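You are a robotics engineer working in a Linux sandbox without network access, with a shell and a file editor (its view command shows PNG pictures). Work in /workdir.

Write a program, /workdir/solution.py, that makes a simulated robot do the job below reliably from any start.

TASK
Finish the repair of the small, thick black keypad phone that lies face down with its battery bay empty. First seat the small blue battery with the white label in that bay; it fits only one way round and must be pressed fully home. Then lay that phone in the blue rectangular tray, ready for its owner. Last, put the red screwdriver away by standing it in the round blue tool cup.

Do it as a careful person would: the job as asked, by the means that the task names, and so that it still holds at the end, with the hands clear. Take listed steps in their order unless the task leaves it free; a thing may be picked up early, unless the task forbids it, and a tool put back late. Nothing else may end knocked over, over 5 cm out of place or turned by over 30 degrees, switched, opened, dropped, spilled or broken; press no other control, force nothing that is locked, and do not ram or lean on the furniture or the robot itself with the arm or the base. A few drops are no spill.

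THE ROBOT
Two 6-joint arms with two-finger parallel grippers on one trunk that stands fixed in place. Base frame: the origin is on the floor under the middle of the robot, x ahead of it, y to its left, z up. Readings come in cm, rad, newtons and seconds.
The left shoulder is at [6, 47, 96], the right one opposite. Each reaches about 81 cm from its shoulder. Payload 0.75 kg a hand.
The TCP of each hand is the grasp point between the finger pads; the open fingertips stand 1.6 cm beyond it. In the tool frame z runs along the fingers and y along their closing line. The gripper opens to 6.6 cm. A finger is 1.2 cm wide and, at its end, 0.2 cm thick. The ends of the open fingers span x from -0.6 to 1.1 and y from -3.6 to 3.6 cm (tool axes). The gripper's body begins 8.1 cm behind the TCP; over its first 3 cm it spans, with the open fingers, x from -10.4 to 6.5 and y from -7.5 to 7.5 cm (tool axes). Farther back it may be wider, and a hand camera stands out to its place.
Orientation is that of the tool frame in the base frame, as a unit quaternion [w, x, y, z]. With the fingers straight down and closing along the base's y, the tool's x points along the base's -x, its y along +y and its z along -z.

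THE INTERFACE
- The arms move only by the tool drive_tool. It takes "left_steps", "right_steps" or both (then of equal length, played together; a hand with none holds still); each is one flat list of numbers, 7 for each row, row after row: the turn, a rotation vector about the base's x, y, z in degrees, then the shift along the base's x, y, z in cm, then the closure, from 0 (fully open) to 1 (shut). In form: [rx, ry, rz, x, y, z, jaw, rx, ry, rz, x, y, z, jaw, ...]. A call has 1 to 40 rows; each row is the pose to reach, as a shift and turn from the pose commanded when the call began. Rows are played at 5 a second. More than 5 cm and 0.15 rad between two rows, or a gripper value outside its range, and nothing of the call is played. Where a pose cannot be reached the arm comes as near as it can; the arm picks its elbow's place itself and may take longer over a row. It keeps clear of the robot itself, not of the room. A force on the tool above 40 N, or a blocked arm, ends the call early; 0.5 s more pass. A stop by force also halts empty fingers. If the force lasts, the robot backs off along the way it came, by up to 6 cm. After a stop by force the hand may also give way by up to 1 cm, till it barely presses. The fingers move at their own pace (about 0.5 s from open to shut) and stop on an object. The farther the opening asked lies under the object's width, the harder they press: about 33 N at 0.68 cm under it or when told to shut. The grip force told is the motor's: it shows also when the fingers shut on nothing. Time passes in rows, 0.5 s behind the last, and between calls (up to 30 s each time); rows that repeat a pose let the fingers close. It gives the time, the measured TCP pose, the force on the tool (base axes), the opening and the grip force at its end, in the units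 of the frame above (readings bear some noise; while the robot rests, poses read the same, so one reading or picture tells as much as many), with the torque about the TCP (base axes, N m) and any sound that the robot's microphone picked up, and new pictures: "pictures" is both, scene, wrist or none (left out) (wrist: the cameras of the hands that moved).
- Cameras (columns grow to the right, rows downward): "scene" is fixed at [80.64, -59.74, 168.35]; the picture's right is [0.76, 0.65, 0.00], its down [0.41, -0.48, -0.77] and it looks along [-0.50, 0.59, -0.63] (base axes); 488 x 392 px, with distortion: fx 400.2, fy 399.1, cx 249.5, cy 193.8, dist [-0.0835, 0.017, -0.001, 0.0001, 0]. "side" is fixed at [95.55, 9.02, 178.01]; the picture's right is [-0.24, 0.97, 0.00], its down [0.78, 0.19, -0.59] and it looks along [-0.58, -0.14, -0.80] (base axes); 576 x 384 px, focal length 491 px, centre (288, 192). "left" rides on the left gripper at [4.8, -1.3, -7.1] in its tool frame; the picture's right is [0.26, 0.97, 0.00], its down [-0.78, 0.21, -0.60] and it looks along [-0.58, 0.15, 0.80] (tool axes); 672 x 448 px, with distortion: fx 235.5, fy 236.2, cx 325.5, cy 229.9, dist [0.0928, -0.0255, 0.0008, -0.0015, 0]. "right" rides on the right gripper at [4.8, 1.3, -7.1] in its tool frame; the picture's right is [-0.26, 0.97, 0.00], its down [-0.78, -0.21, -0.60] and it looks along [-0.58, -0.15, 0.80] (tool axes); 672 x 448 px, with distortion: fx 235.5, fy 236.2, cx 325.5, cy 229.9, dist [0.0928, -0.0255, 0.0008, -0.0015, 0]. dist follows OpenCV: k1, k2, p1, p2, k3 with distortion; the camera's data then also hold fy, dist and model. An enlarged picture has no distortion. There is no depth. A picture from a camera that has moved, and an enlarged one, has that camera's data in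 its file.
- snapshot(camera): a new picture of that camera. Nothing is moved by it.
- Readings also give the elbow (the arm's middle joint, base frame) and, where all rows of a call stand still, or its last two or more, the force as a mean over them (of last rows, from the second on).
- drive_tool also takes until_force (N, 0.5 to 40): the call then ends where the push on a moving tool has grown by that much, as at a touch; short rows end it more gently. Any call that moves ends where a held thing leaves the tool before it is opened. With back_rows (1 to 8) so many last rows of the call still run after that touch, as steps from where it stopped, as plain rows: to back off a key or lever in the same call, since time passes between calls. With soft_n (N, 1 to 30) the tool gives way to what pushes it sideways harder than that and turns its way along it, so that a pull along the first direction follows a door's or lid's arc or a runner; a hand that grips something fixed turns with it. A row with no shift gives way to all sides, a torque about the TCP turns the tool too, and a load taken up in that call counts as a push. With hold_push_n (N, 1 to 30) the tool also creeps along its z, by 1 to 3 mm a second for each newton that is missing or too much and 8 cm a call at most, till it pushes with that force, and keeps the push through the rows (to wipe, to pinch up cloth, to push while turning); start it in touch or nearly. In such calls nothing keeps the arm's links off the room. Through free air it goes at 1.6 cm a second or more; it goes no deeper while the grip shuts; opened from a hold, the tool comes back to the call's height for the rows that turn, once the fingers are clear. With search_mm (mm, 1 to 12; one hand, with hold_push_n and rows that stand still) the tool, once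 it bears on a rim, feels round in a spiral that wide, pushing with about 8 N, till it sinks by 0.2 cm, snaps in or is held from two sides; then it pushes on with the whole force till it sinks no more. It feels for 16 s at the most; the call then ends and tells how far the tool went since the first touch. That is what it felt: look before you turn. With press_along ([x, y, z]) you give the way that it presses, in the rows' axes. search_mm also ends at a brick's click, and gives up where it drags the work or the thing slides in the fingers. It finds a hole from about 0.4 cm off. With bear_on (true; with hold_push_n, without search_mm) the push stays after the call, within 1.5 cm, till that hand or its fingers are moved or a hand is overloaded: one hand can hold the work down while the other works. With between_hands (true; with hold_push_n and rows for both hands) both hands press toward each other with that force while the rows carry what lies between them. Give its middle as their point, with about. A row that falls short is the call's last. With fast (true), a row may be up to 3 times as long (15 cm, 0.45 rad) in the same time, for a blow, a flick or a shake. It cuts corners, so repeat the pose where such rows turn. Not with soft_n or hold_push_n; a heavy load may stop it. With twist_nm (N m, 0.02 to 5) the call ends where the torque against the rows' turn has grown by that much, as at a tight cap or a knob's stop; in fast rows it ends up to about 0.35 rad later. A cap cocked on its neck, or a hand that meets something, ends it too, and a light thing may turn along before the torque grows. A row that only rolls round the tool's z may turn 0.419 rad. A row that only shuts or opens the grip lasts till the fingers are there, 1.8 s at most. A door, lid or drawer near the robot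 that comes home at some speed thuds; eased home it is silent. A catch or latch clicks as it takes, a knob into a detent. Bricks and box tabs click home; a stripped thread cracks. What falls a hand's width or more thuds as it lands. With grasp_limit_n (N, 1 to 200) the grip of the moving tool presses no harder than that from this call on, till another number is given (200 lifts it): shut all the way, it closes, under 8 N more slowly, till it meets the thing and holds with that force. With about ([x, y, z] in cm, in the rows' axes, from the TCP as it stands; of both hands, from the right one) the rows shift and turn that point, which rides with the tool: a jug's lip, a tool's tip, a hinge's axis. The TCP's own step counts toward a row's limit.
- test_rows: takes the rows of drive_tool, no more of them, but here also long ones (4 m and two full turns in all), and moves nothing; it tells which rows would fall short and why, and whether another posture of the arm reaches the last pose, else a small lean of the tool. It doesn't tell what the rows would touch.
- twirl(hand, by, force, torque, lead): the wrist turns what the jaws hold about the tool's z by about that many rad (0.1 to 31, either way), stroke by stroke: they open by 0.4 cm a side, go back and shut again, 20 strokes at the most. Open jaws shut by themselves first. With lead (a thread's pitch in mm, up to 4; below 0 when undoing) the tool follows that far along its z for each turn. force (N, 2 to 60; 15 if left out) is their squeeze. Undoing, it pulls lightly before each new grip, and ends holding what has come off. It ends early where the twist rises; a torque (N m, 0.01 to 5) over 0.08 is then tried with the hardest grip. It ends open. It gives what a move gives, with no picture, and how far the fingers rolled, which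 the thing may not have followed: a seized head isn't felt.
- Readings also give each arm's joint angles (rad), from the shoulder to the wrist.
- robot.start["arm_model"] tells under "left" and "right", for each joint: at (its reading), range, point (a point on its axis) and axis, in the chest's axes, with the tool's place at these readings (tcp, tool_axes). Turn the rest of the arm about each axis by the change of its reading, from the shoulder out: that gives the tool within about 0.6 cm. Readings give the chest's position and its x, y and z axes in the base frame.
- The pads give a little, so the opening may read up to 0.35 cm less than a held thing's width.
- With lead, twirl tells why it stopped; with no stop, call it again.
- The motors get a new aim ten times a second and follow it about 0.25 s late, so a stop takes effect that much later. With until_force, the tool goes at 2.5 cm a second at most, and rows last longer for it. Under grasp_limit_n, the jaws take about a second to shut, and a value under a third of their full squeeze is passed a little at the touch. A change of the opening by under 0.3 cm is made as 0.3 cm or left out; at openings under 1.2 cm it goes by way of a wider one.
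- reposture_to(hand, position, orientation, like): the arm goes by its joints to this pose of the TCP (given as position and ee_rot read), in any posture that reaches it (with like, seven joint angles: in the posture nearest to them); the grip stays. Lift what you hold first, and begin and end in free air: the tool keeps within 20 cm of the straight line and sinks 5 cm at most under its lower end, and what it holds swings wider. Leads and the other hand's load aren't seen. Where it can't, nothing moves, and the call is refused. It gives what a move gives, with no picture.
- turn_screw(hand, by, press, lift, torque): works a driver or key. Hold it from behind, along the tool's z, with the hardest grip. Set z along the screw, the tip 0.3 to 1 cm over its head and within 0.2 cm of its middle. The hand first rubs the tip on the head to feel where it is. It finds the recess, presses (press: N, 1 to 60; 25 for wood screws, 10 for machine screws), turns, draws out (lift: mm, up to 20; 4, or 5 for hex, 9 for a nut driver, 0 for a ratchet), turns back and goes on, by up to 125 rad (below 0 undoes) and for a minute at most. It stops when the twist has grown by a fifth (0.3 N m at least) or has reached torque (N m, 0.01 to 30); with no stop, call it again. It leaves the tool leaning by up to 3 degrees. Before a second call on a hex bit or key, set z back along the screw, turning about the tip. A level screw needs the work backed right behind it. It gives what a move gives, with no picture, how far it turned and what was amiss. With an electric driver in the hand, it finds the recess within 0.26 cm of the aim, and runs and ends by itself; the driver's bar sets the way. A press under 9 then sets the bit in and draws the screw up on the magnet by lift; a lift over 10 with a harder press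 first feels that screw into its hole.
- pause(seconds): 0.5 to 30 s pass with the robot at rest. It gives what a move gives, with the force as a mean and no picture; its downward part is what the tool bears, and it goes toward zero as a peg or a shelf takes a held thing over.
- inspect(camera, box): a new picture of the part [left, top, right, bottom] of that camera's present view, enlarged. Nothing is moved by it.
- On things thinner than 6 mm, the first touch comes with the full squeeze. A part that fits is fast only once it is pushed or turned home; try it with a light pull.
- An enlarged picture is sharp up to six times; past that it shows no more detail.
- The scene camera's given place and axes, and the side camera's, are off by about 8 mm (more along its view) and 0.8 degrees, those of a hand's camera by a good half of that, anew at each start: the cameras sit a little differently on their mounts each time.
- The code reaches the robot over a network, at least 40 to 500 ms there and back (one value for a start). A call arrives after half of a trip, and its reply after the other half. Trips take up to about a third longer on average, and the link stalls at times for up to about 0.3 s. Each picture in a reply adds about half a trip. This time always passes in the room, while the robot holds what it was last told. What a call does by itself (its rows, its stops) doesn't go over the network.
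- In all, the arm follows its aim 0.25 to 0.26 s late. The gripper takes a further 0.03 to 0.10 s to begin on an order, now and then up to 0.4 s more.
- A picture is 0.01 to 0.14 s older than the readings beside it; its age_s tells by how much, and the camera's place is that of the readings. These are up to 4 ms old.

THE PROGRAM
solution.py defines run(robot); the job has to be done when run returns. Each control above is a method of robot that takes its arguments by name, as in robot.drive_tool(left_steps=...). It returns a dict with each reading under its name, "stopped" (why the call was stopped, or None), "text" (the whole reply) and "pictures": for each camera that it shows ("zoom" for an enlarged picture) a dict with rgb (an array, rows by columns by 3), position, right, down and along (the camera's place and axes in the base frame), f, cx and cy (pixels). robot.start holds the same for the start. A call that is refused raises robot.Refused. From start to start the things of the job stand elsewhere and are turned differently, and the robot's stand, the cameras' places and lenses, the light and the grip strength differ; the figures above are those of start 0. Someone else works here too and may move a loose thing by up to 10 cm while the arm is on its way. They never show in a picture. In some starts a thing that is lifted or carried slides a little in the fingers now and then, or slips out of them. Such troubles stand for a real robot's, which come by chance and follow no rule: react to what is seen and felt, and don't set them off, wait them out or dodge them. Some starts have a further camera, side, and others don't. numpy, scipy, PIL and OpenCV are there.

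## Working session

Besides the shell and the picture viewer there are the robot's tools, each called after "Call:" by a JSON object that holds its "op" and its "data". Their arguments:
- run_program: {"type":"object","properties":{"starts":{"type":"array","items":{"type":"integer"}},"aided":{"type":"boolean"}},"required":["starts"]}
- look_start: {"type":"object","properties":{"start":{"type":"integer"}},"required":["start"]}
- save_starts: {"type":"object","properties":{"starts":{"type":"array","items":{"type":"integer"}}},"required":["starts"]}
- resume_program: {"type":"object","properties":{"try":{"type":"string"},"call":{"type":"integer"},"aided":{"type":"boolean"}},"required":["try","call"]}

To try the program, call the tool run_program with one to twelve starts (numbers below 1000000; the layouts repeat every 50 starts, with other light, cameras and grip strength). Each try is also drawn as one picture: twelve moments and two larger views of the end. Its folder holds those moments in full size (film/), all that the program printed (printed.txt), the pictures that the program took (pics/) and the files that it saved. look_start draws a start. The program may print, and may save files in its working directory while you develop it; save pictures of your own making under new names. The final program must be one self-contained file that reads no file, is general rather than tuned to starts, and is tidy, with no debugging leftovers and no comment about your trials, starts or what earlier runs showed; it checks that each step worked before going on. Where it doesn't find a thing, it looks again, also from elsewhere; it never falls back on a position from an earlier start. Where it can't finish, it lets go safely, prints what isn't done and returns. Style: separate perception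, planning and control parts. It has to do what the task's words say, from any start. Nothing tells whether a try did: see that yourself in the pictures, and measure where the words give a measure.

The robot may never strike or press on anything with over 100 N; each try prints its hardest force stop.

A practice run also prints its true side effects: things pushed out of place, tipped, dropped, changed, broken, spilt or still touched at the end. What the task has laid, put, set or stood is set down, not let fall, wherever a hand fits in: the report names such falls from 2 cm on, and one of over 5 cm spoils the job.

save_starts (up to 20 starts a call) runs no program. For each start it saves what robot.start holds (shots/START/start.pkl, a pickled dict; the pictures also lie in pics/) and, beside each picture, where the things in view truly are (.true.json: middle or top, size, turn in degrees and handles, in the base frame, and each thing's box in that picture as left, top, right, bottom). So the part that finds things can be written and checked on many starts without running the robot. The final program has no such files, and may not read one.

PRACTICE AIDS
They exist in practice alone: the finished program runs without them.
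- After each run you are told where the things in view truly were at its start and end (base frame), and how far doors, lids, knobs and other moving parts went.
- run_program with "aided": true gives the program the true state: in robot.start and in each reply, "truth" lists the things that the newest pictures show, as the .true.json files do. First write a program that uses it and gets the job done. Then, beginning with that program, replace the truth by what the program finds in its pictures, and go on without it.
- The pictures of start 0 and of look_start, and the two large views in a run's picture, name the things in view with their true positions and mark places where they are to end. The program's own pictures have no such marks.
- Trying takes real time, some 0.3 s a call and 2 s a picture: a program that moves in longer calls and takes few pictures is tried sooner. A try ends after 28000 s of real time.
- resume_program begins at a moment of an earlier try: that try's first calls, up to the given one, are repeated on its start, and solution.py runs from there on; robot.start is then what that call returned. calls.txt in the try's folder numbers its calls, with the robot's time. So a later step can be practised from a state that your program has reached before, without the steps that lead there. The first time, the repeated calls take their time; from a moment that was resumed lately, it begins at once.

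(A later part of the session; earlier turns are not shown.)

View /workdir/runs/014_start8/film.png

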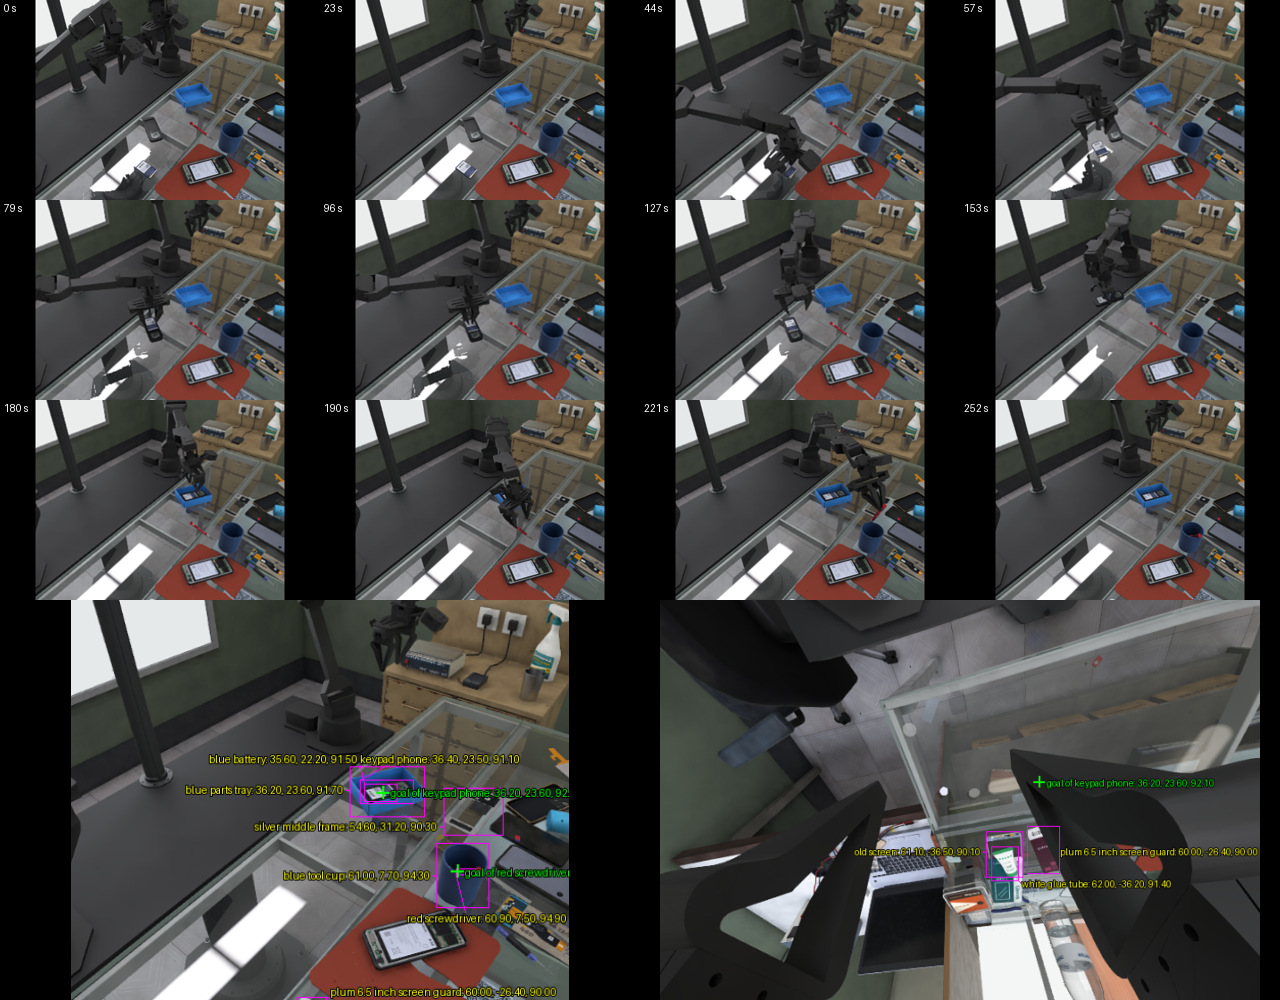

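```bash
cd /workdir; cat src/p1_geometry.py src/p2_perception.py
```

```text
"""Seat the battery in the keypad phone, lay the phone in the tray, stand the screwdriver in the cup.

Lengths are in cm, angles in rad, poses are 4 x 4 matrices. The parts of the program:
geometry, perception (shapes fitted to pictures), planning (kinematics, clearance,
grasps), control (the arms) and the job itself.
"""
import itertools
from dataclasses import dataclass, field

import cv2
import numpy as np
from scipy import fft, ndimage
from scipy.spatial.transform import Rotation

COUNTER_Z = 90.0


# ---------------------------------------------------------------- geometry

def pose_of(rotation=np.eye(3), position=(0, 0, 0)):
    pose = np.eye(4)
    pose[:3, :3] = rotation
    pose[:3, 3] = position
    return pose


def shift(x=0.0, y=0.0, z=0.0):
    return pose_of(position=(x, y, z))


def turn(axis, angle):
    """The pose that turns by an angle about the axis 'x', 'y' or 'z'."""
    i, j = {"x": (1, 2), "y": (2, 0), "z": (0, 1)}[axis]
    pose = np.eye(4)
    pose[i, i] = pose[j, j] = np.cos(angle)
    pose[j, i] = np.sin(angle)
    pose[i, j] = -np.sin(angle)
    return pose


def flat_pose(x, y, yaw=0.0):
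    """The pose of a thing that lies flat on the counter."""
    return shift(x, y, COUNTER_Z) @ turn("z", yaw)


def inverse(pose):
    return pose_of(pose[:3, :3].T, -pose[:3, :3].T @ pose[:3, 3])


def apply(pose, points):
    return np.asarray(points, float) @ pose[:3, :3].T + pose[:3, 3]


def rotation_vector(pose):
    return Rotation.from_matrix(pose[:3, :3]).as_rotvec()


def rotation_by(vector):
    return Rotation.from_rotvec(vector).as_matrix()


def yaw_of(pose):
    return np.arctan2(pose[1, 0], pose[0, 0])


def tilt_of(pose):
    return np.arccos(np.clip(pose[2, 2], -1, 1))


def gap(a, b):
    """The distance and the angle between two poses."""
    return np.linalg.norm(a[:3, 3] - b[:3, 3]), np.linalg.norm(rotation_vector(inverse(a) @ b))


def apart(a, b):
    """The distance between two poses as seen from above."""
    return np.linalg.norm((a - b)[:2, 3])


def turned(a, b):
    """The angle between two poses as seen from above."""
    return (yaw_of(a) - yaw_of(b) + np.pi) % (2 * np.pi) - np.pi


def blend(a, b, share):
    rotation = a[:3, :3] @ rotation_by(share * rotation_vector(inverse(a) @ b))
    return pose_of(rotation, (1 - share) * a[:3, 3] + share * b[:3, 3])


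def unit(vectors):
    return vectors / (np.linalg.norm(vectors, axis=-1, keepdims=True) + 1e-12)


# ---------------------------------------------------------------- perception: pictures

class View:
    """A picture with its camera. `hidden` marks the pixels that something near covers."""

    def __init__(self, picture, correction=np.eye(4)):
        self.rgb = np.asarray(picture["rgb"], np.float32)
        self.size = np.array(self.rgb.shape[1::-1])
        self.focal = np.array([picture["f"], picture.get("fy", picture["f"])])
        self.centre = np.array([picture["cx"], picture["cy"]]) - 0.5
        self.distortion = np.array(picture.get("dist", np.zeros(5)), float)
        axes = np.column_stack([picture["right"], picture["down"], picture["along"]])
        self.pose = correction @ pose_of(Rotation.from_matrix(axes).as_matrix(), picture["position"])
        self.hidden = np.zeros(self.rgb.shape[:2], np.uint8)
        self._images = {}

    @property
    def eye(self):
        return self.pose[:3, 3]

    def project(self, points):
        local = apply(inverse(self.pose), points)
        plane = np.clip(local[..., :2] / np.maximum(local[..., 2:], 1e-3), -20, 20)
        x, y = plane[..., 0], plane[..., 1]
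        k1, k2, p1, p2, k3 = self.distortion
        square = np.minimum(x * x + y * y, 3.0)
        gain = 1 + square * (k1 + square * (k2 + square * k3))
        bent = np.stack([x * gain + 2 * p1 * x * y + p2 * (square + 2 * x * x),
                         y * gain + 2 * p2 * x * y + p1 * (square + 2 * y * y)], -1)
        return bent * self.focal + self.centre

    def shows(self, pixels, border=3):
        inside = np.all((pixels >= border) & (pixels <= self.size - 1 - border), axis=-1)
        index = np.clip(np.round(pixels), 0, self.size - 1).astype(int)
        return inside & (self.hidden[index[..., 1], index[..., 0]] == 0)

    def hide(self, points, margin=0.15):
        """Mark what lies behind the convex hull of these points as hidden."""
        points = points[apply(inverse(self.pose), points)[:, 2] > 0.5]
        if len(points) > 2:
            hull = cv2.convexHull(np.round(self.project(points)).astype(np.int32))
            cv2.fillPoly(self.hidden, [hull], 1)
            cv2.polylines(self.hidden, [hull], True, 1, int(2 * margin * self.scale(points)) + 1)

    def scale(self, points):
        """Pixels to the cm at these points."""
        return self.focal[0] / max(np.median(apply(inverse(self.pose), points)[..., 2]), 2.0)

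    def image(self, channel, blur):
        """The picture's brightness, redness or blueness, blurred by so many pixels."""
        blur = round(2 * blur) / 2
        if (channel, blur) not in self._images:
            weights = {"light": (0.4, 0.45, 0.15), "red": (1, -1, 0), "blue": (-1, 0, 1)}[channel]
            plain = self.rgb @ np.float32(weights)
            self._images[channel, blur] = cv2.GaussianBlur(plain, (0, 0), blur) if blur else plain
        return self._images[channel, blur]

    def sample(self, channel, pixels, blur):
        pixels = pixels.astype(np.float32)
        return cv2.remap(self.image(channel, blur), pixels[..., 0], pixels[..., 1], cv2.INTER_LINEAR,
                         borderMode=cv2.BORDER_REPLICATE)

    def level(self, channel, pixels, blur):
        """A channel on a scale that depends little on the exposure."""
        light = self.sample("light", pixels, blur)
        if channel == "light":
            return np.log(np.maximum(light, 0) + 15)
        return np.clip(self.sample(channel, pixels, blur) / (light + 15), 0, 1)


# ---------------------------------------------------------------- perception: shapes

def line(a, b, polarity, spacing=0.3):
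    """Edge samples, a row each: point, direction, polarity (1: higher on the left, 0: either)."""
    a, b = np.array(a, float), np.array(b, float)
    count = max(1, int(round(np.linalg.norm(b - a) / spacing)))
    points = a + np.outer((np.arange(count) + 0.5) / count, b - a)
    return np.column_stack([points, np.tile(unit(b - a), (count, 1)), np.full(count, polarity)])


def chain(corners, polarity, spacing=0.3):
    return np.vstack([line(a, b, polarity, spacing) for a, b in zip(corners, np.roll(corners, -1, 0))])


def ring(x, y, z, radius, count):
    angles = np.arange(count) * 2 * np.pi / count
    return np.column_stack([x + radius * np.cos(angles), y + radius * np.sin(angles), np.full(count, z)])


def box(xs, ys, zs):
    return np.array(list(itertools.product(xs, ys, zs)), float)


def silhouette(corners, eye, spacing):
    """The outline of a convex body that stands out from its background."""
    along = unit(corners.mean(0) - eye)
    right = unit(np.cross(along, (0.3, 0.9, 0.31)))
    rays = corners - eye
    flat = np.column_stack([rays @ right, rays @ np.cross(right, along)]) / np.maximum(rays @ along, 0.1)[:, None]
    return chain(corners[cv2.convexHull(np.float32(flat * 1000), returnPoints=False)[:, 0]], 1, spacing)


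def within(x, y, half_width, low, high, radius=0.0):
    """Which points lie in a rectangle with rounded corners."""
    dx = np.maximum(np.abs(x) - half_width + radius, 0)
    dy = np.maximum(np.abs(y - (low + high) / 2) - (high - low) / 2 + radius, 0)
    return np.hypot(dx, dy) <= radius


class Shape:
    """What a thing looks like. Its origin is under its middle, z is up and y runs along it.

    `paint` gives the look from above for the coarse search (NaN: unknown), in the planes `layers`;
    `edges` gives the edges seen from a point, for the fine fit.
    """
    channel = "light"
    rest_height = 0.0
    rounding = 0.0
    wall = np.inf
    yaws = np.radians(np.arange(0, 360, 8))
    grain = 0.2
    contrast = 0.15
    proposals = 5
    least_match = 0.45
    least_support = 0.6
    search_widths = (0.5, 0.3, 0.2, 0.12, 0.06, 0.04)

    def coloured_right(self, view, pose):
        return True


class Battery(Shape):
    """The contacts are at +y, beside the blue part of the label."""
    name = "battery"
    corners = box((-1.95, 1.95), (-3.2, 3.2), (0, 0.5))
    layers = (0.5,)
    top = 0.5
    least_support = 0.75

    def paint(self, x, y):
        white = within(x, y, 1.78, -2.93, 0.5) | (y > 2.76)
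        print_ = within(x + 0.97, y, 0.6, -1.0, 0.2) | within(x, y, 1.2, -2.4, -1.85)
        return np.where(within(x, y, 1.95, -3.2, 3.2), white - 0.45 * print_, np.nan)

    def edges(self, eye):
        z = self.top
        edges = [line((-1.6, -2.93, z), (1.6, -2.93, z), 1), line((1.78, -2.7, z), (1.78, 0.3, z), 1),
                 line((1.6, 0.505, z), (-1.6, 0.505, z), 1), line((-1.78, 0.3, z), (-1.78, -2.7, z), 1),
                 line((-1.8, 2.757, z), (1.8, 2.757, z), 1, 0.2)]
        for x in (0.6, 1.004, 1.408):
            edges += [line((x - 0.138, 2.95, z), (x - 0.138, 3.13, z), 1), line((x + 0.138, 2.95, z), (x + 0.138, 3.13, z), -1)]
        return np.vstack(edges)

    def coloured_right(self, view, pose):
        def blueness(ys):
            pixels = view.project(apply(pose, box(np.linspace(-1.7, 1.7, 8), ys, [self.top])))
            seen = view.shows(pixels, 0)
            return np.median(view.level("blue", pixels[None], 0.5)[0][seen]) if seen.any() else np.nan
        return not blueness((0.7, 1.5, 2.1)) - blueness((-1.3, -1.5, -2.7)) < 0.1


class Phone(Shape):
    """The camera hump with its silver plate is at +y; the bay's pins stand against the hump."""
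    name = "phone"
    corners = box((-2.6, 2.6), (-6.1, 6.1), (0, 1.5))
    layers = (1.5,)
    rim, floor, hump = 1.41, 0.91, 1.56
    bay_half_width, bay_foot = 2.15, -4.94
    seat = shift(0, -1.48, 0.87)
    plate = np.array([(-1.5, 2.59), (1.5, 2.59), (1.6, 4.7), (0.4, 5.3), (-1.6, 5.0)])
    lens = (0.7, 4.19)
    rounding = 1.0
    contrast = 0.1
    proposals = 20
    least_support = 0.7

    def paint(self, x, y):
        following = np.roll(self.plate, -1, 0)
        on_plate = np.all([(b[0] - a[0]) * (y - a[1]) >= (b[1] - a[1]) * (x - a[0]) for a, b in zip(self.plate, following)], 0)
        bright = on_plate & (np.hypot(x - self.lens[0], y - self.lens[1]) > 0.32)
        return np.where(within(x, y, 2.55, -6.05, 6.05, 1.0), bright, np.nan)

    def body_edges(self, eye):
        z = self.hump
        edges = [line((-1.25, 2.59, z), (1.25, 2.59, z), 1, 0.2), line((1.51, 2.8, z), (1.595, 4.5, z), 1, 0.2),
                 line((1.4, 4.8, z), (0.55, 5.22, z), 1, 0.2), line((0.2, 5.27, z), (-1.3, 5.04, z), 1, 0.2),
                 line((-1.58, 4.7, z), (-1.5, 2.8, z), 1, 0.2), chain(ring(*self.lens, z + 0.035, 0.325, 10), -1)]
        for side in (-1, 1):
            if side * eye[0] < 2.6:
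                edges.append(line((side * 2.6, -4.8, self.rim), (side * 2.6, 4.8, self.rim), 0, 0.5))
            if side * eye[1] < 6.1:
                edges.append(line((-1.5, side * 6.1, self.rim), (1.5, side * 6.1, self.rim), 0, 0.5))
        return edges

    def edges(self, eye):
        edges = self.body_edges(eye)
        for side in (-1, 1):
            x = side * self.bay_half_width
            if self.bay_half_width - side * eye[0] > 0.15 * eye[2]:
                edges += [line((x, -4.6, self.rim), (x, 1.5, self.rim), -side, 0.5), line((x, -4.6, self.floor), (x, 1.2, self.floor), side, 0.7)]
        if eye[1] - self.bay_foot > 0.15 * eye[2]:
            edges += [line((-1.8, self.bay_foot, self.rim), (1.8, self.bay_foot, self.rim), -1, 0.5),
                      line((-1.6, self.bay_foot, self.floor), (1.6, self.bay_foot, self.floor), 1, 0.7)]
        return np.vstack(edges)

    def coloured_right(self, view, pose):
        pixels = view.project(apply(pose, box((-2.0, 0.0, 2.0), (2.2, 5.6), [self.hump])))[None]
        return np.median(view.level("red", pixels, 0.5) + view.level("blue", pixels, 0.5)) < 0.3


class PhoneBack(Phone):
    """The phone without its bay, for when something may lie on that."""

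    def edges(self, eye):
        return np.vstack(self.body_edges(eye))


class LoadedPhone(Phone):
    """The phone with the battery in its bay."""
    name = "phone with its battery"

    def paint(self, x, y):
        battery = BATTERY.paint(x, y - self.seat[1, 3])
        return np.where(np.isnan(battery), 0.6 * super().paint(x, y), battery)

    def edges(self, eye):
        battery = BATTERY.edges(eye)
        battery[:, :3] = apply(self.seat, battery[:, :3])
        return np.vstack(self.body_edges(eye) + [battery])


class Tray(Shape):
    name = "tray"
    corners = box((-5.0, 5.0), (-7.0, 7.0), (0, 3.5))
    layers = (0.0, 3.5)
    channel = "blue"
    yaws = np.radians(np.arange(0, 180, 10))
    grain = 0.5
    search_widths = (1.5, 1.0, 0.5, 0.3, 0.15, 0.1)
    floor = wall = 0.25

    def paint(self, x, y):
        return np.where(within(x, y, 7.5, -9.5, 9.5), within(x, y, 5.0, -7.0, 7.0), np.nan)

    def edges(self, eye):
        return silhouette(self.corners, eye, 0.6)

    def coloured_right(self, view, pose):
        return filled(self, view, pose, box(np.linspace(-4, 4, 5), np.linspace(-6, 6, 7), [3.5]), 0.5)


class Cup(Shape):
    name = "cup"
    radius = rounding = 3.75
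    height, floor, wall = 8.5, 0.4, 0.3
    corners = np.vstack([ring(0, 0, 0, radius, 32), ring(0, 0, height, radius, 32)])
    layers = (0.0, 4.25, 8.5)
    channel = "blue"
    yaws = (0.0,)
    grain = 0.4
    least_match, least_support = 0.35, 0.5
    search_widths = (1.5, 1.0, 0.5, 0.3, 0.15, 0.1)

    def paint(self, x, y):
        return np.where(np.hypot(x, y) < 6.0, np.hypot(x, y) < self.radius, np.nan)

    def edges(self, eye):
        return silhouette(self.corners, eye, 0.6)

    def coloured_right(self, view, pose):
        return filled(self, view, pose, np.vstack([ring(0, 0, z, 2.6, 8) for z in (1, 4, 7.5)]), 0.2)


class Screwdriver(Shape):
    """The origin is on its axis; the tip is at +y, the wider cap at -y."""
    name = "screwdriver"
    radius, tip = 0.47, 5.15
    corners = box((-0.6, 0.6), (-6.35, 5.15), (-0.5, 0.6))
    rest_height = 0.55
    layers = (0.0,)
    channel = "red"
    yaws = np.radians(np.arange(0, 360, 6))
    cap = np.vstack([ring(0, 0, y, r, 12)[:, [0, 2, 1]] for y, r in ((-5.15, 0.45), (-5.65, 0.66), (-6.35, 0.66))])
    search_widths = (0.6, 0.4, 0.25, 0.15, 0.1, 0.08)

    def paint(self, x, y):
        red = within(x, y, 0.5, -5.2, 2.35) | within(x, y, 0.7, -6.35, -5.4)
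        return np.where(within(x, y, 1.8, -7.6, 4.5), red, np.nan)

    def edges(self, eye):
        up = unit(eye * (1, 0, 1)) * self.radius
        right = np.cross((0, 1, 0), up)
        front, back = np.array([0, 2.35, 0]), np.array([0, -5.1, 0])
        cap = silhouette(self.cap, eye, 0.15)
        return np.vstack([line(back + right, front + right, 1), line(front - right, back - right, 1),
                          line(front + 0.9 * up + 0.6 * right, front + 0.9 * up - 0.6 * right, 1, 0.1), cap[cap[:, 1] < -5.3]])

    def coloured_right(self, view, pose):
        return filled(self, view, pose, box([0], np.linspace(-6, 2, 17), [0]), 0.4)


def filled(shape, view, pose, points, least):
    """Whether most of these points of a shape show its colour."""
    pixels = view.project(apply(pose, points))
    levels = view.level(shape.channel, pixels[None], 0.5)[0][view.shows(pixels, 0)]
    return len(levels) > 0 and np.mean(levels > least) > 0.7


class Fingers(Shape):
    """The outline of the fully open fingers in the tool frame; it tells how the hand's camera sits."""
    contrast = 0.08
    search_widths = (0.5, 0.3, 0.15, 0.08)
    corners = box((-0.8, 1.6), (-4.3, 4.3), (-1.0, 1.6))

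    def edges(self, eye):
        edges = []
        for side in (-1, 1):
            ridge, back, flare, end = (0.989, -0.12, 0.089, 1.66) if side * eye[1] > 0 else (0.955, -0.095, 0.208, 1.62)
            y = side * 3.3
            edges += [line((ridge + 0.056, side * 3.367, 1.35), (ridge + 0.492, side * 4.098, -0.6), side, 0.13),
                      line((0.1, y, end), (0.75, y, end), side, 0.07),
                      line((back - 0.25 * flare, y, 1.35), (back - 2.5 * flare, y, -0.9), -side, 0.14)]
        return np.vstack(edges)


BATTERY, PHONE, PHONE_BACK, LOADED_PHONE = Battery(), Phone(), PhoneBack(), LoadedPhone()
TRAY, CUP, SCREWDRIVER, FINGERS = Tray(), Cup(), Screwdriver(), Fingers()


# ---------------------------------------------------------------- perception: search and fit

@dataclass
class Sighting:
    pose: np.ndarray
    support: float
    seen: float
    match: float = 0.0


def propose(shape, view, area, lift):
    """Likely flat poses in an area (x0, x1, y0, y1), by masked correlation in top views of the picture."""
    reach = np.linalg.norm(shape.corners[:, :2], axis=1).max() + 2.5
    half = int(reach / shape.grain)
    xs = np.arange(area[0] - half * shape.grain, area[1] + reach, shape.grain)
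    ys = np.arange(area[2] - half * shape.grain, area[3] + reach, shape.grain)
    size = [fft.next_fast_len(len(axis), True) for axis in (xs, ys)]
    tops = []
    for height in shape.layers:
        points = np.stack(np.broadcast_arrays(xs[:, None], ys, COUNTER_Z + shape.rest_height + lift + height), -1)
        pixels = view.project(points)
        valid = np.float32(view.shows(pixels, 0))
        if not valid.any():
            return []
        level = view.level(shape.channel, pixels, 0.4 * shape.grain * view.scale(points[valid > 0]))
        level = (level - level[valid > 0].mean()) * valid
        tops.append([fft.rfft2(layer, size) for layer in (valid, level, level * level)])

    def correlate(spectrum, kernel):
        return fft.irfft2(spectrum * kernel, size)[:len(xs) - 2 * half, :len(ys) - 2 * half]

    offsets = np.arange(-half, half + 1) * shape.grain
    scores = []
    for yaw in shape.yaws:
        cos, sin = np.cos(yaw), np.sin(yaw)
        paint = shape.paint(cos * offsets[:, None] + sin * offsets, cos * offsets - sin * offsets[:, None])
        mask = np.float32(~np.isnan(paint))
        paint = np.float32(np.nan_to_num(paint - np.nanmean(paint)))
        ones, plain, square = (np.conj(fft.rfft2(layer, size)) for layer in (mask, paint, paint * paint))
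        score = 0
        for valid, level, level_square in tops:
            pixels = np.maximum(correlate(valid, ones), 1)
            level_sum, paint_sum = correlate(level, ones), correlate(valid, plain)
            level_spread = np.maximum(correlate(level_square, ones) - level_sum ** 2 / pixels, 0) + pixels * 0.08 ** 2
            paint_spread = np.maximum(correlate(valid, square) - paint_sum ** 2 / pixels, 0.7 * np.sum(paint * paint))
            shared = correlate(level, plain) - level_sum * paint_sum / pixels
            score = score + shared / np.sqrt(level_spread * paint_spread) * (pixels > 0.5 * mask.sum())
        scores.append(score / len(tops))
    scores = np.array(scores)
    peaks = np.argwhere((scores == ndimage.maximum_filter(scores, (5, 9, 9), mode=("wrap", "nearest", "nearest")))
                        & (scores > shape.least_match))
    peaks = sorted(map(tuple, peaks), key=lambda peak: -scores[peak])[:shape.proposals]
    return [(flat_pose(xs[i + half], ys[j + half], shape.yaws[k]) @ shift(z=shape.rest_height + lift), float(scores[k, i, j]))
            for k, i, j in peaks]


def measure_edges(shape, view, pose, width):
    """For the visible edge samples: their points, picture normals, nearest edge pixels and whether one was found."""
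    edges = shape.edges(apply(inverse(pose), view.eye))
    points = apply(pose, edges[:, :3])
    pixels = view.project(points)
    seen = view.shows(pixels)
    if seen.sum() < 8:
        return None
    edges, pixels, points = edges[seen], pixels[seen], points[seen]
    tangents = unit(view.project(points + 0.01 * edges[:, 3:6] @ pose[:3, :3].T) - pixels)
    normals = tangents[:, ::-1] * (1, -1)
    scale = view.scale(points)
    radius = max(2.0, width * scale)
    blur = max(0.5, radius / 5)
    steps = np.linspace(-radius, radius, 25)
    across = pixels[:, None] + steps[:, None] * normals[:, None]
    slope = 0
    for along in np.linspace(-0.08, 0.08, 5) * scale:
        centre = across + along * tangents[:, None]
        offset = max(1.0, blur) * normals[:, None]
        slope = slope + (view.sample(shape.channel, centre + offset, blur) - view.sample(shape.channel, centre - offset, blur)) / 5
    polarity = edges[:, 6:]
    slope = np.where(polarity == 0, np.abs(slope), slope * polarity)
    inner = slope[:, 1:-1]
    crests = np.where((inner >= slope[:, :-2]) & (inner >= slope[:, 2:]), inner, 0)
    best = np.argmax(crests * np.exp(-(steps[1:-1] / radius) ** 2), axis=1)
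    rows = np.arange(len(best))
    before, peak, after = slope[rows, best], slope[rows, best + 1], slope[rows, best + 2]
    between = np.clip(0.5 * (before - after) / np.minimum(before - 2 * peak + after, -1e-6), -0.5, 0.5)
    targets = pixels + (steps[best + 1] + between * (steps[1] - steps[0]))[:, None] * normals
    found = crests[rows, best] > shape.contrast * (view.sample("light", targets[None], blur)[0] + 10)
    return edges[:, :3], normals, targets, found & view.shows(targets, 1), radius, seen.mean()


def nudged(pose, step):
    return pose @ pose_of(rotation_by(step[3:]), step[:3])


def fit(shape, views, guess, leeway=(3, 3, 1, 0.07, 0.07, 0.3), widths=None):
    """Fit a shape's pose to the edges in the views. `leeway` is how far the guess may be off."""
    step, leeway = np.zeros(6), np.array(leeway, float)
    for width in np.repeat(widths or shape.search_widths, 2):
        measured = [(view, measure_edges(shape, view, nudged(guess, step), width)) for view in views]
        measured = [(view, *edges) for view, edges in measured if edges]
        if not measured:
            return Sighting(guess, 0.0, 0.0)

        def misses(step):
            pose = nudged(guess, step)
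            return np.concatenate([np.sum((view.project(apply(pose, points)) - targets) * normals, axis=1) / radius
                                   for view, points, normals, targets, _, radius, _ in measured])

        found = np.concatenate([edges[4] for edges in measured])
        miss = misses(step)
        slopes = np.column_stack([(misses(step + 1e-4 * axis) - miss) / 1e-4 for axis in np.eye(6)])
        change = np.zeros(6)
        for softness in (0.6, 0.4, 0.25, 0.15):
            weights = found / (1 + ((miss + slopes @ change) / softness) ** 2) ** 2 / 0.5 ** 2
            normal = slopes.T @ (slopes * weights[:, None]) + np.diag(leeway ** -2)
            change = -np.linalg.solve(normal, slopes.T @ (weights * miss) + step / leeway ** 2)
        step = step + change
    support = np.mean(found & (np.abs(misses(step)) < 0.45))
    return Sighting(nudged(guess, step), float(support), max(edges[6] for edges in measured))


def search(shape, view, area, lift=0.0):
    """The sightings of a shape that lies so far over an area of the counter, the best first."""
    sightings = []
    for guess, match in propose(shape, view, area, lift):
        sighting = fit(shape, [view], guess)
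        sighting.match = match
        if shape.coloured_right(view, sighting.pose):
            sightings.append(sighting)
    return sorted(sightings, key=lambda sighting: -sighting.support - sighting.match)


def laid_flat(shape, pose):
    return flat_pose(*pose[:2, 3], yaw_of(pose)) @ shift(z=shape.rest_height)


def around(pose, distance):
    x, y = pose[:2, 3]
    return x - distance, x + distance, y - distance, y + distance


def convincing(shape, sighting):
    return sighting.support >= shape.least_support and sighting.seen > 0.25


def recognise(shape, view, guess, doubt):
    """A convincing sighting of a thing that is expected within `doubt` of a pose, or None."""
    angle = 0.02 + 0.03 * doubt
    best = fit(shape, [view], guess, (doubt + 0.3, doubt + 0.3, 0.2 + 0.4 * doubt, angle, angle, 3 * angle))
    if not shape.coloured_right(view, best.pose):
        best.support = 0.0
    if best.support < 0.88:
        lift = guess[2, 3] - COUNTER_Z - shape.rest_height
        for sighting in search(shape, view, around(guess, doubt + 2.0), lift):
            if sighting.support > best.support + 0.05 and sighting.seen > 0.25:
                best = sighting
    return best if convincing(shape, best) else None


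def recognise_held(shape, view, guess):
    """A convincing sighting of a thing in the fingers, which may have slid or swung a little, or None."""
    best = Sighting(guess, 0.0, 0.0)
    for along, swing in itertools.product((0, 0.6, -0.6, 1.2, -1.2), (0, 0.2, -0.2)):
        sighting = fit(shape, [view], guess @ shift(y=along) @ turn("x", swing), (0.2, 0.6, 0.4, 0.2, 0.04, 0.04))
        if sighting.support > best.support + 0.05:
            best = sighting
        if best.support > 0.88:
            break
    return best if best.support >= shape.least_support else None


def in_bay(offset):
    """Whether a battery at this pose against its seat lies within the bay, ready to be pressed."""
    return np.linalg.norm(offset[:2, 3]) < 0.25 and abs(turned(offset, np.eye(4))) < 0.07 and offset[2, 3] < 0.33


def is_home(offset, snap_heard):
    return offset[2, 3] < (0.08 if snap_heard else 0.04) and tilt_of(offset) < 0.03


def in_tray(things):
    """Whether the phone lies flat on the tray's floor."""
    pose = inverse(things[TRAY]) @ things[LOADED_PHONE]
    return abs(pose[0, 3]) < 3.0 and abs(pose[1, 3]) < 1.6 and pose[2, 3] < 1.0 and tilt_of(pose) < 0.1


def red_in_cup(view, cup):
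    """The area of red within the cup's mouth, in cm^2."""
    steps = np.arange(-3.3, 3.35, 0.1)
    points = box(steps, steps, [CUP.height])
    pixels = view.project(apply(cup, points[np.hypot(*points[:, :2].T) < 3.3]))
    return 0.01 * np.sum((view.level("red", pixels[None], 0.5)[0] > 0.4) & view.shows(pixels, 0))


def find_fingers(views):
    """Where the open fingers truly are in views given in the tool frame."""
    starts = [(0, 0, 0), *box((-0.4, 0.4), (-0.4, 0.4), (-0.5, 0.5))]
    loose = [fit(FINGERS, views, shift(*start), (1.2, 1.2, 1.2, 0.006, 0.006, 0.006)) for start in starts]
    best = max(loose, key=lambda sighting: sighting.support)
    return fit(FINGERS, views, best.pose, (1, 1, 1, 0.004, 0.004, 0.004), (0.15, 0.08, 0.06))
```

```bash
cd /workdir; cat src/p3_planning.py
```

```text
# ---------------------------------------------------------------- planning: arm and hand

class Kinematics:
    """An arm as waist, shoulder, elbow and a spherical wrist (roll, pitch, roll)."""
    easy = np.array([(-1.9, -0.5, 0.9, -1.6, 0.5, -2.45), (1.9, 1.5, 2.1, 1.6, 1.7, 2.45)])
    margin = np.array([(0.5, 0.5, 0.4, 1.0, 0.3, 0.4), (0.5, 0.3, 0.3, 1.0, 0.3, 0.4)])

    def __init__(self, start, side):
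        model = start["arm_model"][side]
        points = np.array(model["point"])
        self.shoulder = points[1] + start["chest position"]
        self.upper = np.linalg.norm(points[3] - points[1])
        self.fore = np.linalg.norm(points[5] - points[3])
        self.hand = np.linalg.norm(model["tcp"] - points[5])

    def forward(self, joints):
        waist, lean, bend, twist, pitch, roll = joints
        elbow = shift(*self.shoulder) @ turn("z", waist) @ turn("y", lean) @ shift(z=self.upper)
        wrist = elbow @ turn("y", bend) @ shift(z=self.fore)
        return wrist @ turn("z", twist) @ turn("y", pitch) @ turn("z", roll) @ shift(z=self.hand)

    def joints(self, poses):
        """The joints for a pose or an array of poses; the arm is stretched where they are too far."""
        wrist = poses[..., :3, 3] - self.hand * poses[..., :3, 2] - self.shoulder
        x, y, z = np.moveaxis(wrist, -1, 0)
        cosine = (x * x + y * y + z * z - self.upper ** 2 - self.fore ** 2) / (2 * self.upper * self.fore)
        bend = np.arccos(np.clip(cosine, -1, 1))
        waist = np.arctan2(y, x)
        lean = np.arctan2(np.hypot(x, y), z) - np.arctan2(self.fore * np.sin(bend), self.upper + self.fore * np.cos(bend))
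        slope = lean + bend
        across = np.stack([-np.sin(waist), np.cos(waist), 0 * waist], -1)
        along = np.stack([np.cos(waist) * np.sin(slope), np.sin(waist) * np.sin(slope), np.cos(slope)], -1)
        rest = np.stack([np.cross(across, along), across, along], -2) @ poses[..., :3, :3]
        return np.stack([waist, lean, bend, np.arctan2(rest[..., 1, 2], rest[..., 0, 2]),
                         np.arccos(np.clip(rest[..., 2, 2], -1, 1)), np.arctan2(rest[..., 2, 1], -rest[..., 2, 0])], -1)

    def strain(self, poses, slack=1.0):
        """0 for easy poses, about 1 near a limit, infinite beyond `slack` times the margin."""
        joints = self.joints(poses)
        excess = np.maximum(np.maximum((self.easy[0] - joints) / self.margin[0], (joints - self.easy[1]) / self.margin[1]), 0)
        return np.where(excess.max(-1) > slack, np.inf, np.sum(excess ** 2, -1))


FULL_OPENING = 6.6
FINGERTIP = np.array([0.43, 0.0, 1.6])
FINGER_SECTIONS = np.array([(1.6, -0.15, 1.0, 0.2), (-3.3, -1.5, 2.2, 2.1), (-5.0, -2.85, 2.85, 2.5), (-7.0, -2.1, 2.1, 2.6)])
HAND_BODY = np.vstack([box(np.linspace(-2.1, 2.1, 3), np.linspace(-7.6, 7.6, 9), (-7.2, -10)),
                       box(np.linspace(2, 6.5, 3), np.linspace(-2.6, 2.6, 3), (-6.8, -9.4)),
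                       box(np.linspace(-11, -4, 4), np.linspace(-2.8, 2.8, 3), (-9.4, -14)),
                       box((-4, 4), (-3.5, 3.5), (-13, -17, -21, -24))])


def finger_points(opening, side, depths):
    """The corners of a finger's cross-sections at these values of the tool's z."""
    z, *columns = FINGER_SECTIONS[::-1].T
    sections = zip(depths, *(np.interp(depths, z, column) for column in columns))
    return np.vstack([box((low, high), side * (opening / 2 + np.array([0, thickness])), [depth])
                      for depth, low, high, thickness in sections])


def finger_hulls(opening):
    return [finger_points(opening, side, depths) for side in (-1, 1) for depths in ((1.6, -3.3), (-3.3, -5.0))]


def outline_points(shape):
    """Points on the faces of a shape's bounding box, in its own frame."""
    low, high = shape.corners.min(0), shape.corners.max(0)
    return box(*(np.linspace(a, b, int((b - a) / 1.1) + 2) for a, b in zip(low, high)))


@dataclass
class Hand:
    """What a hand carries through the room: its opening, a held shape and that shape's pose in the tool frame."""
    opening: float = FULL_OPENING
    load: Shape = None
    grip: np.ndarray = None

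    def tips(self):
        """Points of the fingers and the load."""
        points = [finger_points(self.opening, side, np.linspace(1.6, -7, 15)) for side in (-1, 1)]
        return np.vstack(points + ([apply(self.grip, outline_points(self.load))] if self.load else []))

    def hulls(self):
        return finger_hulls(self.opening) + ([apply(self.grip, self.load.corners)] if self.load else [])


# ---------------------------------------------------------------- planning: clearance and routes

def distance_to(shape, points, hollow):
    """How far points, given in a shape's frame, are from it; 0 within."""
    extent = np.abs(shape.corners).max(0)
    dx, dy = np.moveaxis(np.abs(points[..., :2]) - extent[:2] + shape.rounding, -1, 0)
    outside = np.hypot(np.maximum(dx, 0), np.maximum(dy, 0)) + np.minimum(np.maximum(dx, dy), 0) - shape.rounding
    inside = -outside - (shape.wall if hollow else np.inf)
    return np.hypot(np.maximum(np.maximum(outside, inside), 0), np.maximum(points[..., 2] - extent[2], 0))


def carried(poses, points):
    """Points of the tool frame as they lie for each of several tool poses."""
    return points @ np.swapaxes(poses[..., :3, :3], -1, -2) + poses[..., None, :3, 3]


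def clearance(poses, hand, things):
    """For each tool pose the room around the hand. Its body needs more room, and stays over low clutter."""
    tips, body = carried(poses, hand.tips()), carried(poses, HAND_BODY)
    room = body[..., 2].min(-1) - COUNTER_Z - 2.0
    for shape, pose in things.items():
        local = inverse(pose)
        room = np.minimum(room, distance_to(shape, apply(local, tips), True).min(-1))
        room = np.minimum(room, distance_to(shape, apply(local, body), False).min(-1) - 0.7)
    return room


def height_of(poses, hand):
    return carried(poses, hand.tips())[..., 2].min(-1) - COUNTER_Z


def between(a, b, count):
    return [a + (b - a) * share for share in np.linspace(0, 1, count + 1)[1:]]


def route(kinematics, start, goal, hand, things):
    """The corners of the lowest clear way between two tool poses, or None. Between them the joints move evenly."""
    ends = np.array([start, goal])
    joints, heights = kinematics.joints(ends), height_of(ends, hand)
    radii = np.linalg.norm(ends[:, :2, 3] - kinematics.shoulder[:2], axis=1)
    distance, angle = gap(start, goal)
    length = distance + 10 * angle
    needed = min(0.6 + 0.06 * length, 2.0)
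    allowed = np.minimum(clearance(ends, hand, things), needed) - 0.15
    for height in (-np.inf if length < 7 else 2.5, 3.5, 5, 7, 9, 11, 14, 18, 23):
        raised = joints - np.outer(np.maximum(height - heights, 0) / radii, (0, 1, 0, 0, 0, 0))
        legs = [between(joints[0], raised[0], 6), between(*raised, int(length) + 4), between(raised[1], joints[1], 6)]
        poses = [np.array([kinematics.forward(point) for point in leg]) for leg in legs]
        limits = (allowed[0], allowed.min() if length < 7 else needed - 0.15, allowed[1])
        if all(clearance(leg, hand, things).min() >= max(limit, 0.05) for leg, limit in zip(poses, limits)):
            return [kinematics.forward(point) for point in raised] + [goal]
    return None


def viewpoint(arm, shape, pose, work, things, doubt, lowest):
    """A tool pose near `work`, turned like it and at least `lowest` higher, that shows a thing well.

    The greater the doubt about the thing's place, the more a full view counts against the way to go.
    """
    eye, span = arm.eye(), 1.0 + 0.5 * min(doubt, 2.0) + np.ptp(shape.corners[:, 2]) / 8
    offsets = box(np.arange(-8, 9) * span, np.arange(-8, 9) * span, lowest + np.array([0, 0.8, 2, 3.5, 5.5, 8]) * span)
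    poses = np.tile(work, (len(offsets), 1, 1))
    poses[:, :3, 3] += offsets
    edges = shape.edges(apply(inverse(pose) @ shift(z=lowest) @ work, eye.eye))
    lengthwise = np.abs(edges[:, 4]) > np.abs(edges[:, 3])
    shares = 0
    for error in ((doubt, 0, 0), (-doubt, 0, 0), (0, doubt, 0), (0, -doubt, 0)):
        points = apply(pose, edges[:, :3] + error) - offsets[:, None]
        shown = eye.shows(eye.project(apply(inverse(work), points)), 8)
        shares = shares + np.minimum(shown[:, lengthwise].mean(1), shown[:, ~lengthwise].mean(1)) / 4
    way = np.linalg.norm(offsets * (1, 1, 0.6), axis=1)
    costs = way + 0.3 * arm.strain(poses, 1.4) - (10 + 25 * doubt) * np.sqrt(shares)
    for index in np.argsort(costs)[:400]:
        high_enough = np.hypot(*offsets[index, :2]) < 4 or height_of(poses[index], arm.hand) > 2.2
        if np.isfinite(costs[index]) and high_enough and clearance(poses[index], arm.hand, things) > 0.3 + 0.6 * doubt:
            return poses[index]
    return None


# ---------------------------------------------------------------- planning: holds, goals and detours

@dataclass
class Handling:
    """How a thing is gripped: its width, the opening to come with, where along it, and how low the fingertips go."""
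    width: float
    opening: float
    places: tuple
    depth: float
    tilt_cost: float
    rolls: tuple = (0.0,)


PHONE_HANDLING = Handling(5.2, FULL_OPENING, (-0.2, -1.5, -3.0), 0.3, 1.5)
HANDLING = {BATTERY: Handling(3.9, 5.2, (0.0, -1.5, 1.5), 0.1, 5.0), PHONE: PHONE_HANDLING, LOADED_PHONE: PHONE_HANDLING,
            SCREWDRIVER: Handling(0.9, 2.4, (-3.8, -4.4, -2.8, -1.3), -0.5, 0.5, (0.0, 0.2, -0.2))}


def hold_at(y, depth, yaw, tilt):
    """A tool pose in a thing's frame, with the fingertips' lower corner at a depth. The camera's side goes down by `tilt`."""
    return shift(0, y, depth + 0.55 * abs(np.sin(tilt))) @ turn("z", yaw) @ turn("y", np.pi - tilt) @ shift(*-FINGERTIP)


def holds_of(shape, all_places=True):
    """The ways to grip a thing across, and what each costs."""
    handling, holds, costs = HANDLING[shape], [], []
    for y, roll, yaw, tilt in itertools.product(handling.places[:None if all_places else 1], handling.rolls,
                                                (np.pi / 2, -np.pi / 2), np.radians(np.arange(-30, 40, 6))):
        holds.append(turn("y", roll) @ hold_at(y, handling.depth + 0.7 * abs(roll), yaw, tilt))
        costs.append(0.5 * abs(y - handling.places[0]) + handling.tilt_cost * tilt ** 2 + 10 * abs(roll))
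    return np.array(holds), np.array(costs)


@dataclass
class Destination:
    """Where a thing may go: poses in the frame of a base (None: the room), their costs, and the way down to them."""
    base: Shape
    poses: np.ndarray
    costs: np.ndarray
    rise: float

    def goals(self, things):
        return things[self.base] @ self.poses if self.base else self.poses


def standing_in_cup():
    choices = list(itertools.product(np.radians(np.arange(0, 360, 12)), np.radians((-14, -7, 0, 7, 14, 21)), (0.7, 1.4)))
    upright = turn("z", np.pi / 2) @ turn("x", -np.pi / 2) @ shift(y=-SCREWDRIVER.tip)
    poses = [turn("z", heading) @ shift(-4 * np.tan(lean), 0, CUP.floor + drop) @ turn("y", lean) @ upright
             for heading, lean, drop in choices]
    return Destination(CUP, np.array(poses), np.array([8 * (lean - 0.08) ** 2 + drop for _, lean, drop in choices]), 9.0)


def on_counter(pose):
    return Destination(None, pose[None], np.zeros(1), 2.5)


IN_BAY = Destination(PHONE, PHONE.seat[None], np.zeros(1), 2.5)
IN_TRAY = Destination(TRAY, np.array([shift(z=TRAY.floor) @ turn("z", yaw) for yaw in (0, np.pi)]), np.zeros(2), 4.3)
IN_CUP = standing_in_cup()


@dataclass
class Transfer:
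    """A thing's way in one grip: the tool's pose in its frame, and its last pose in the frame of the destination's base."""
    arm: object
    hold: np.ndarray
    goal: np.ndarray
    cost: float


def reach_costs(arm, poses, holds, rise, slack=1.0):
    """The cost of being at a thing and over it, for each of its poses (rows) and each hold (columns)."""
    tools = poses[:, None] @ holds
    return arm.strain(tools, slack) + 0.5 * arm.strain(shift(z=rise) @ tools, max(slack, 1.3))


def crowding(tools, hand, things, least):
    """The cost of little room for tool poses and the way down to them."""
    room = np.min([clearance(shift(z=rise) @ tools, hand, things) for rise in (0, 1.5, 4)], 0)
    return np.where(room < least, np.inf, 0.8 / np.maximum(room, 0.1))


def without(things, *shapes):
    return {shape: pose for shape, pose in things.items() if shape not in shapes}


def beside(shape, things):
    """The other things, without one that the thing lies on."""
    others = without(things, shape)
    if shape is BATTERY and things[shape][2, 3] > COUNTER_Z + 0.4:
        others.pop(PHONE, None)
    return others


def plan_transfer(arms, shape, destination, things, former=None):
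    """The cheapest way to bring a thing to a destination in one grip, or None.

    A held thing keeps its grip, and holds like that of a former plan are preferred.
    """
    handling, plans = HANDLING[shape], []
    holder = [arm for arm in arms if arm.hand.load is shape]
    for arm in holder or arms:
        if holder:
            holds, costs, first = inverse(arm.hand.grip)[None], np.zeros(1), arm.pose[None]
        else:
            holds, costs = holds_of(shape)
            first = things[shape] @ holds
            costs = costs + reach_costs(arm, things[shape][None], holds, 3.0)[0]
            costs = costs + crowding(first, Hand(handling.opening), beside(shape, things), 0.3)
            if former:
                costs = costs + [2 * gap(hold, former.hold)[1] for hold in holds]
        goals = destination.goals(things)
        costs = costs + destination.costs[:, None] + reach_costs(arm, goals, holds, destination.rise, 1.35 if holder else 1.0)
        costs = costs + 0.05 * np.abs(arm.kinematics.joints(goals[:, None] @ holds) - arm.kinematics.joints(first)).sum(-1)
        order = np.argsort(costs, axis=None)[:600]
        rows, columns = np.unravel_index(order[np.isfinite(costs.flat[order])], costs.shape)
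        if len(rows):
            others = without(things, shape, PHONE if destination is IN_BAY else None)
            tools = goals[rows] @ holds[columns]
            totals = costs[rows, columns] + crowding(tools, Hand(handling.width + 0.5), others, 0.05 if holder else 0.2)
            best = np.argmin(totals)
            plans.append(Transfer(arm, holds[columns[best]], destination.poses[rows[best]], totals[best]))
    return min((plan for plan in plans if np.isfinite(plan.cost)), key=lambda plan: plan.cost, default=None)


def rough_costs(arms, shape, starts, goals, rise):
    """By reach alone, the cost of a transfer from each start, or to each goal if there is but one start."""
    holds, costs = holds_of(shape, all_places=False)
    best = np.inf
    for arm in arms:
        there = reach_costs(arm, goals, holds, rise)
        both = costs + reach_costs(arm, starts, holds, 3.0) + (there if len(starts) == 1 else there.min(0))
        best = np.minimum(best, both.min(1))
    return best


def free_spots(shape, things, ground):
    """Flat poses with room around them, on the counter where things have lain or in front of that."""
    low, high = np.min(ground, 0), np.max(ground, 0)
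    hull = cv2.convexHull(np.float32([*ground, low, (low[0], high[1])]))
    points = [point for point in itertools.product(np.arange(low[0], high[0], 2.0), np.arange(low[1], high[1], 2.0))
              if cv2.pointPolygonTest(hull, point, True) > 1.0]
    spots = [flat_pose(x, y, yaw) @ shift(z=shape.rest_height) for x, y in points for yaw in np.radians(np.arange(0, 360, 15))]
    outline = outline_points(shape)
    outline = outline[outline[:, 2] == outline[:, 2].min()]
    spots = np.array([spot for spot in spots if all(cv2.pointPolygonTest(hull, tuple(end), True) > -1.0
                                                    for end in apply(spot, [(0, -6, 0), (0, 6, 0)])[:, :2])]).reshape(-1, 4, 4)
    room = np.full(len(spots), 10.0)
    for other, pose in without(things, shape).items():
        room = np.minimum(room, distance_to(other, apply(inverse(pose), carried(spots, outline)), False).min(-1))
    return spots[room > 2.0], 0.3 * np.maximum(4.0 - room[room > 2.0], 0)


def nearest_spot(arm, things, ground):
    """A free spot near a hand where it can lay its load down, or None."""
    spots, costs = free_spots(arm.hand.load, things, ground)
    tools = spots @ inverse(arm.hand.grip)
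    costs = costs + reach_costs(arm, spots, inverse(arm.hand.grip)[None], 2.5, 1.2)[:, 0]
    costs = costs + 0.3 * np.abs(arm.kinematics.joints(tools) - arm.kinematics.joints(arm.pose)) @ (8, 8, 4, 2, 2, 1)
    order = np.argsort(costs)[:300]
    costs = costs[order] + crowding(tools[order], Hand(), without(things, arm.hand.load), 0.5)
    return spots[order[np.argmin(costs)]] if np.isfinite(costs).any() else None


def plan_press(arms, things):
    """The arm and the tool's pose in the phone's frame for pressing on the battery's middle, as upright as may be."""
    choices = list(itertools.product(np.radians(np.arange(0, 360, 30)), np.radians(np.arange(-24, 31, 6))))
    holds = PHONE.seat @ np.array([hold_at(0, BATTERY.top + 0.1, yaw, tilt) for yaw, tilt in choices])
    tools, plans = things[PHONE] @ holds, []
    for arm in arms:
        costs = [5 * tilt ** 2 + 0.5 * abs(np.cos(yaw)) + 0.03 * gap(tool, arm.pose)[0] + 0.3 * gap(tool, arm.pose)[1]
                 for (yaw, tilt), tool in zip(choices, tools)]
        costs = costs + reach_costs(arm, things[PHONE][None], holds, 3.0, 1.3)[0]
        costs = costs + crowding(tools, Hand(), without(things, PHONE, BATTERY), 0.3)
        plans.append((costs.min(), arm, holds[np.argmin(costs)]))
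    return min(plans, key=lambda plan: plan[0])[1:]


def onward_cost(arms, shape, things):
    """What the transfers cost that are still to come and that depend on where a thing lies."""
    if shape is PHONE:
        seating, laying = plan_transfer(arms, BATTERY, IN_BAY, things), plan_transfer(arms, PHONE, IN_TRAY, things)
        return (seating.cost if seating else np.inf) + (laying.cost if laying else 8.0)
    plan = plan_transfer(arms, shape, DESTINATIONS[shape], things)
    return plan.cost if plan else np.inf


def plan_detour(arms, shape, things, ground):
    """The best free spot to bring a thing to first, and what the whole then costs."""
    spots, costs = free_spots(shape, things, ground)
    if not len(spots):
        return None, np.inf
    start, destination = things[shape], DESTINATIONS[shape]
    costs = costs + 0.03 * np.linalg.norm((spots - start)[:, :2, 3], axis=1)
    rough = costs + rough_costs(arms, shape, start[None], spots, 2.5)
    onward = rough_costs(arms, shape, spots, destination.goals(things), destination.rise)
    if shape is PHONE:
        onward = np.minimum(onward, 8.0) + rough_costs(arms, BATTERY, things[BATTERY][None], spots @ PHONE.seat, 2.5)
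    best = (None, np.inf)
    for rank, index in enumerate(np.argsort(rough + onward)[:120]):
        if not np.isfinite(rough[index] + onward[index]) or rank >= 15 and best[0] is not None:
            break
        first = plan_transfer(arms, shape, on_counter(spots[index]), things)
        total = first.cost + costs[index] + onward_cost(arms, shape, {**things, shape: spots[index]}) if first else np.inf
        if total < best[1]:
            best = (spots[index], total)
    return best


DESTINATIONS = {BATTERY: IN_BAY, PHONE: IN_TRAY, LOADED_PHONE: IN_TRAY, SCREWDRIVER: IN_CUP}
```

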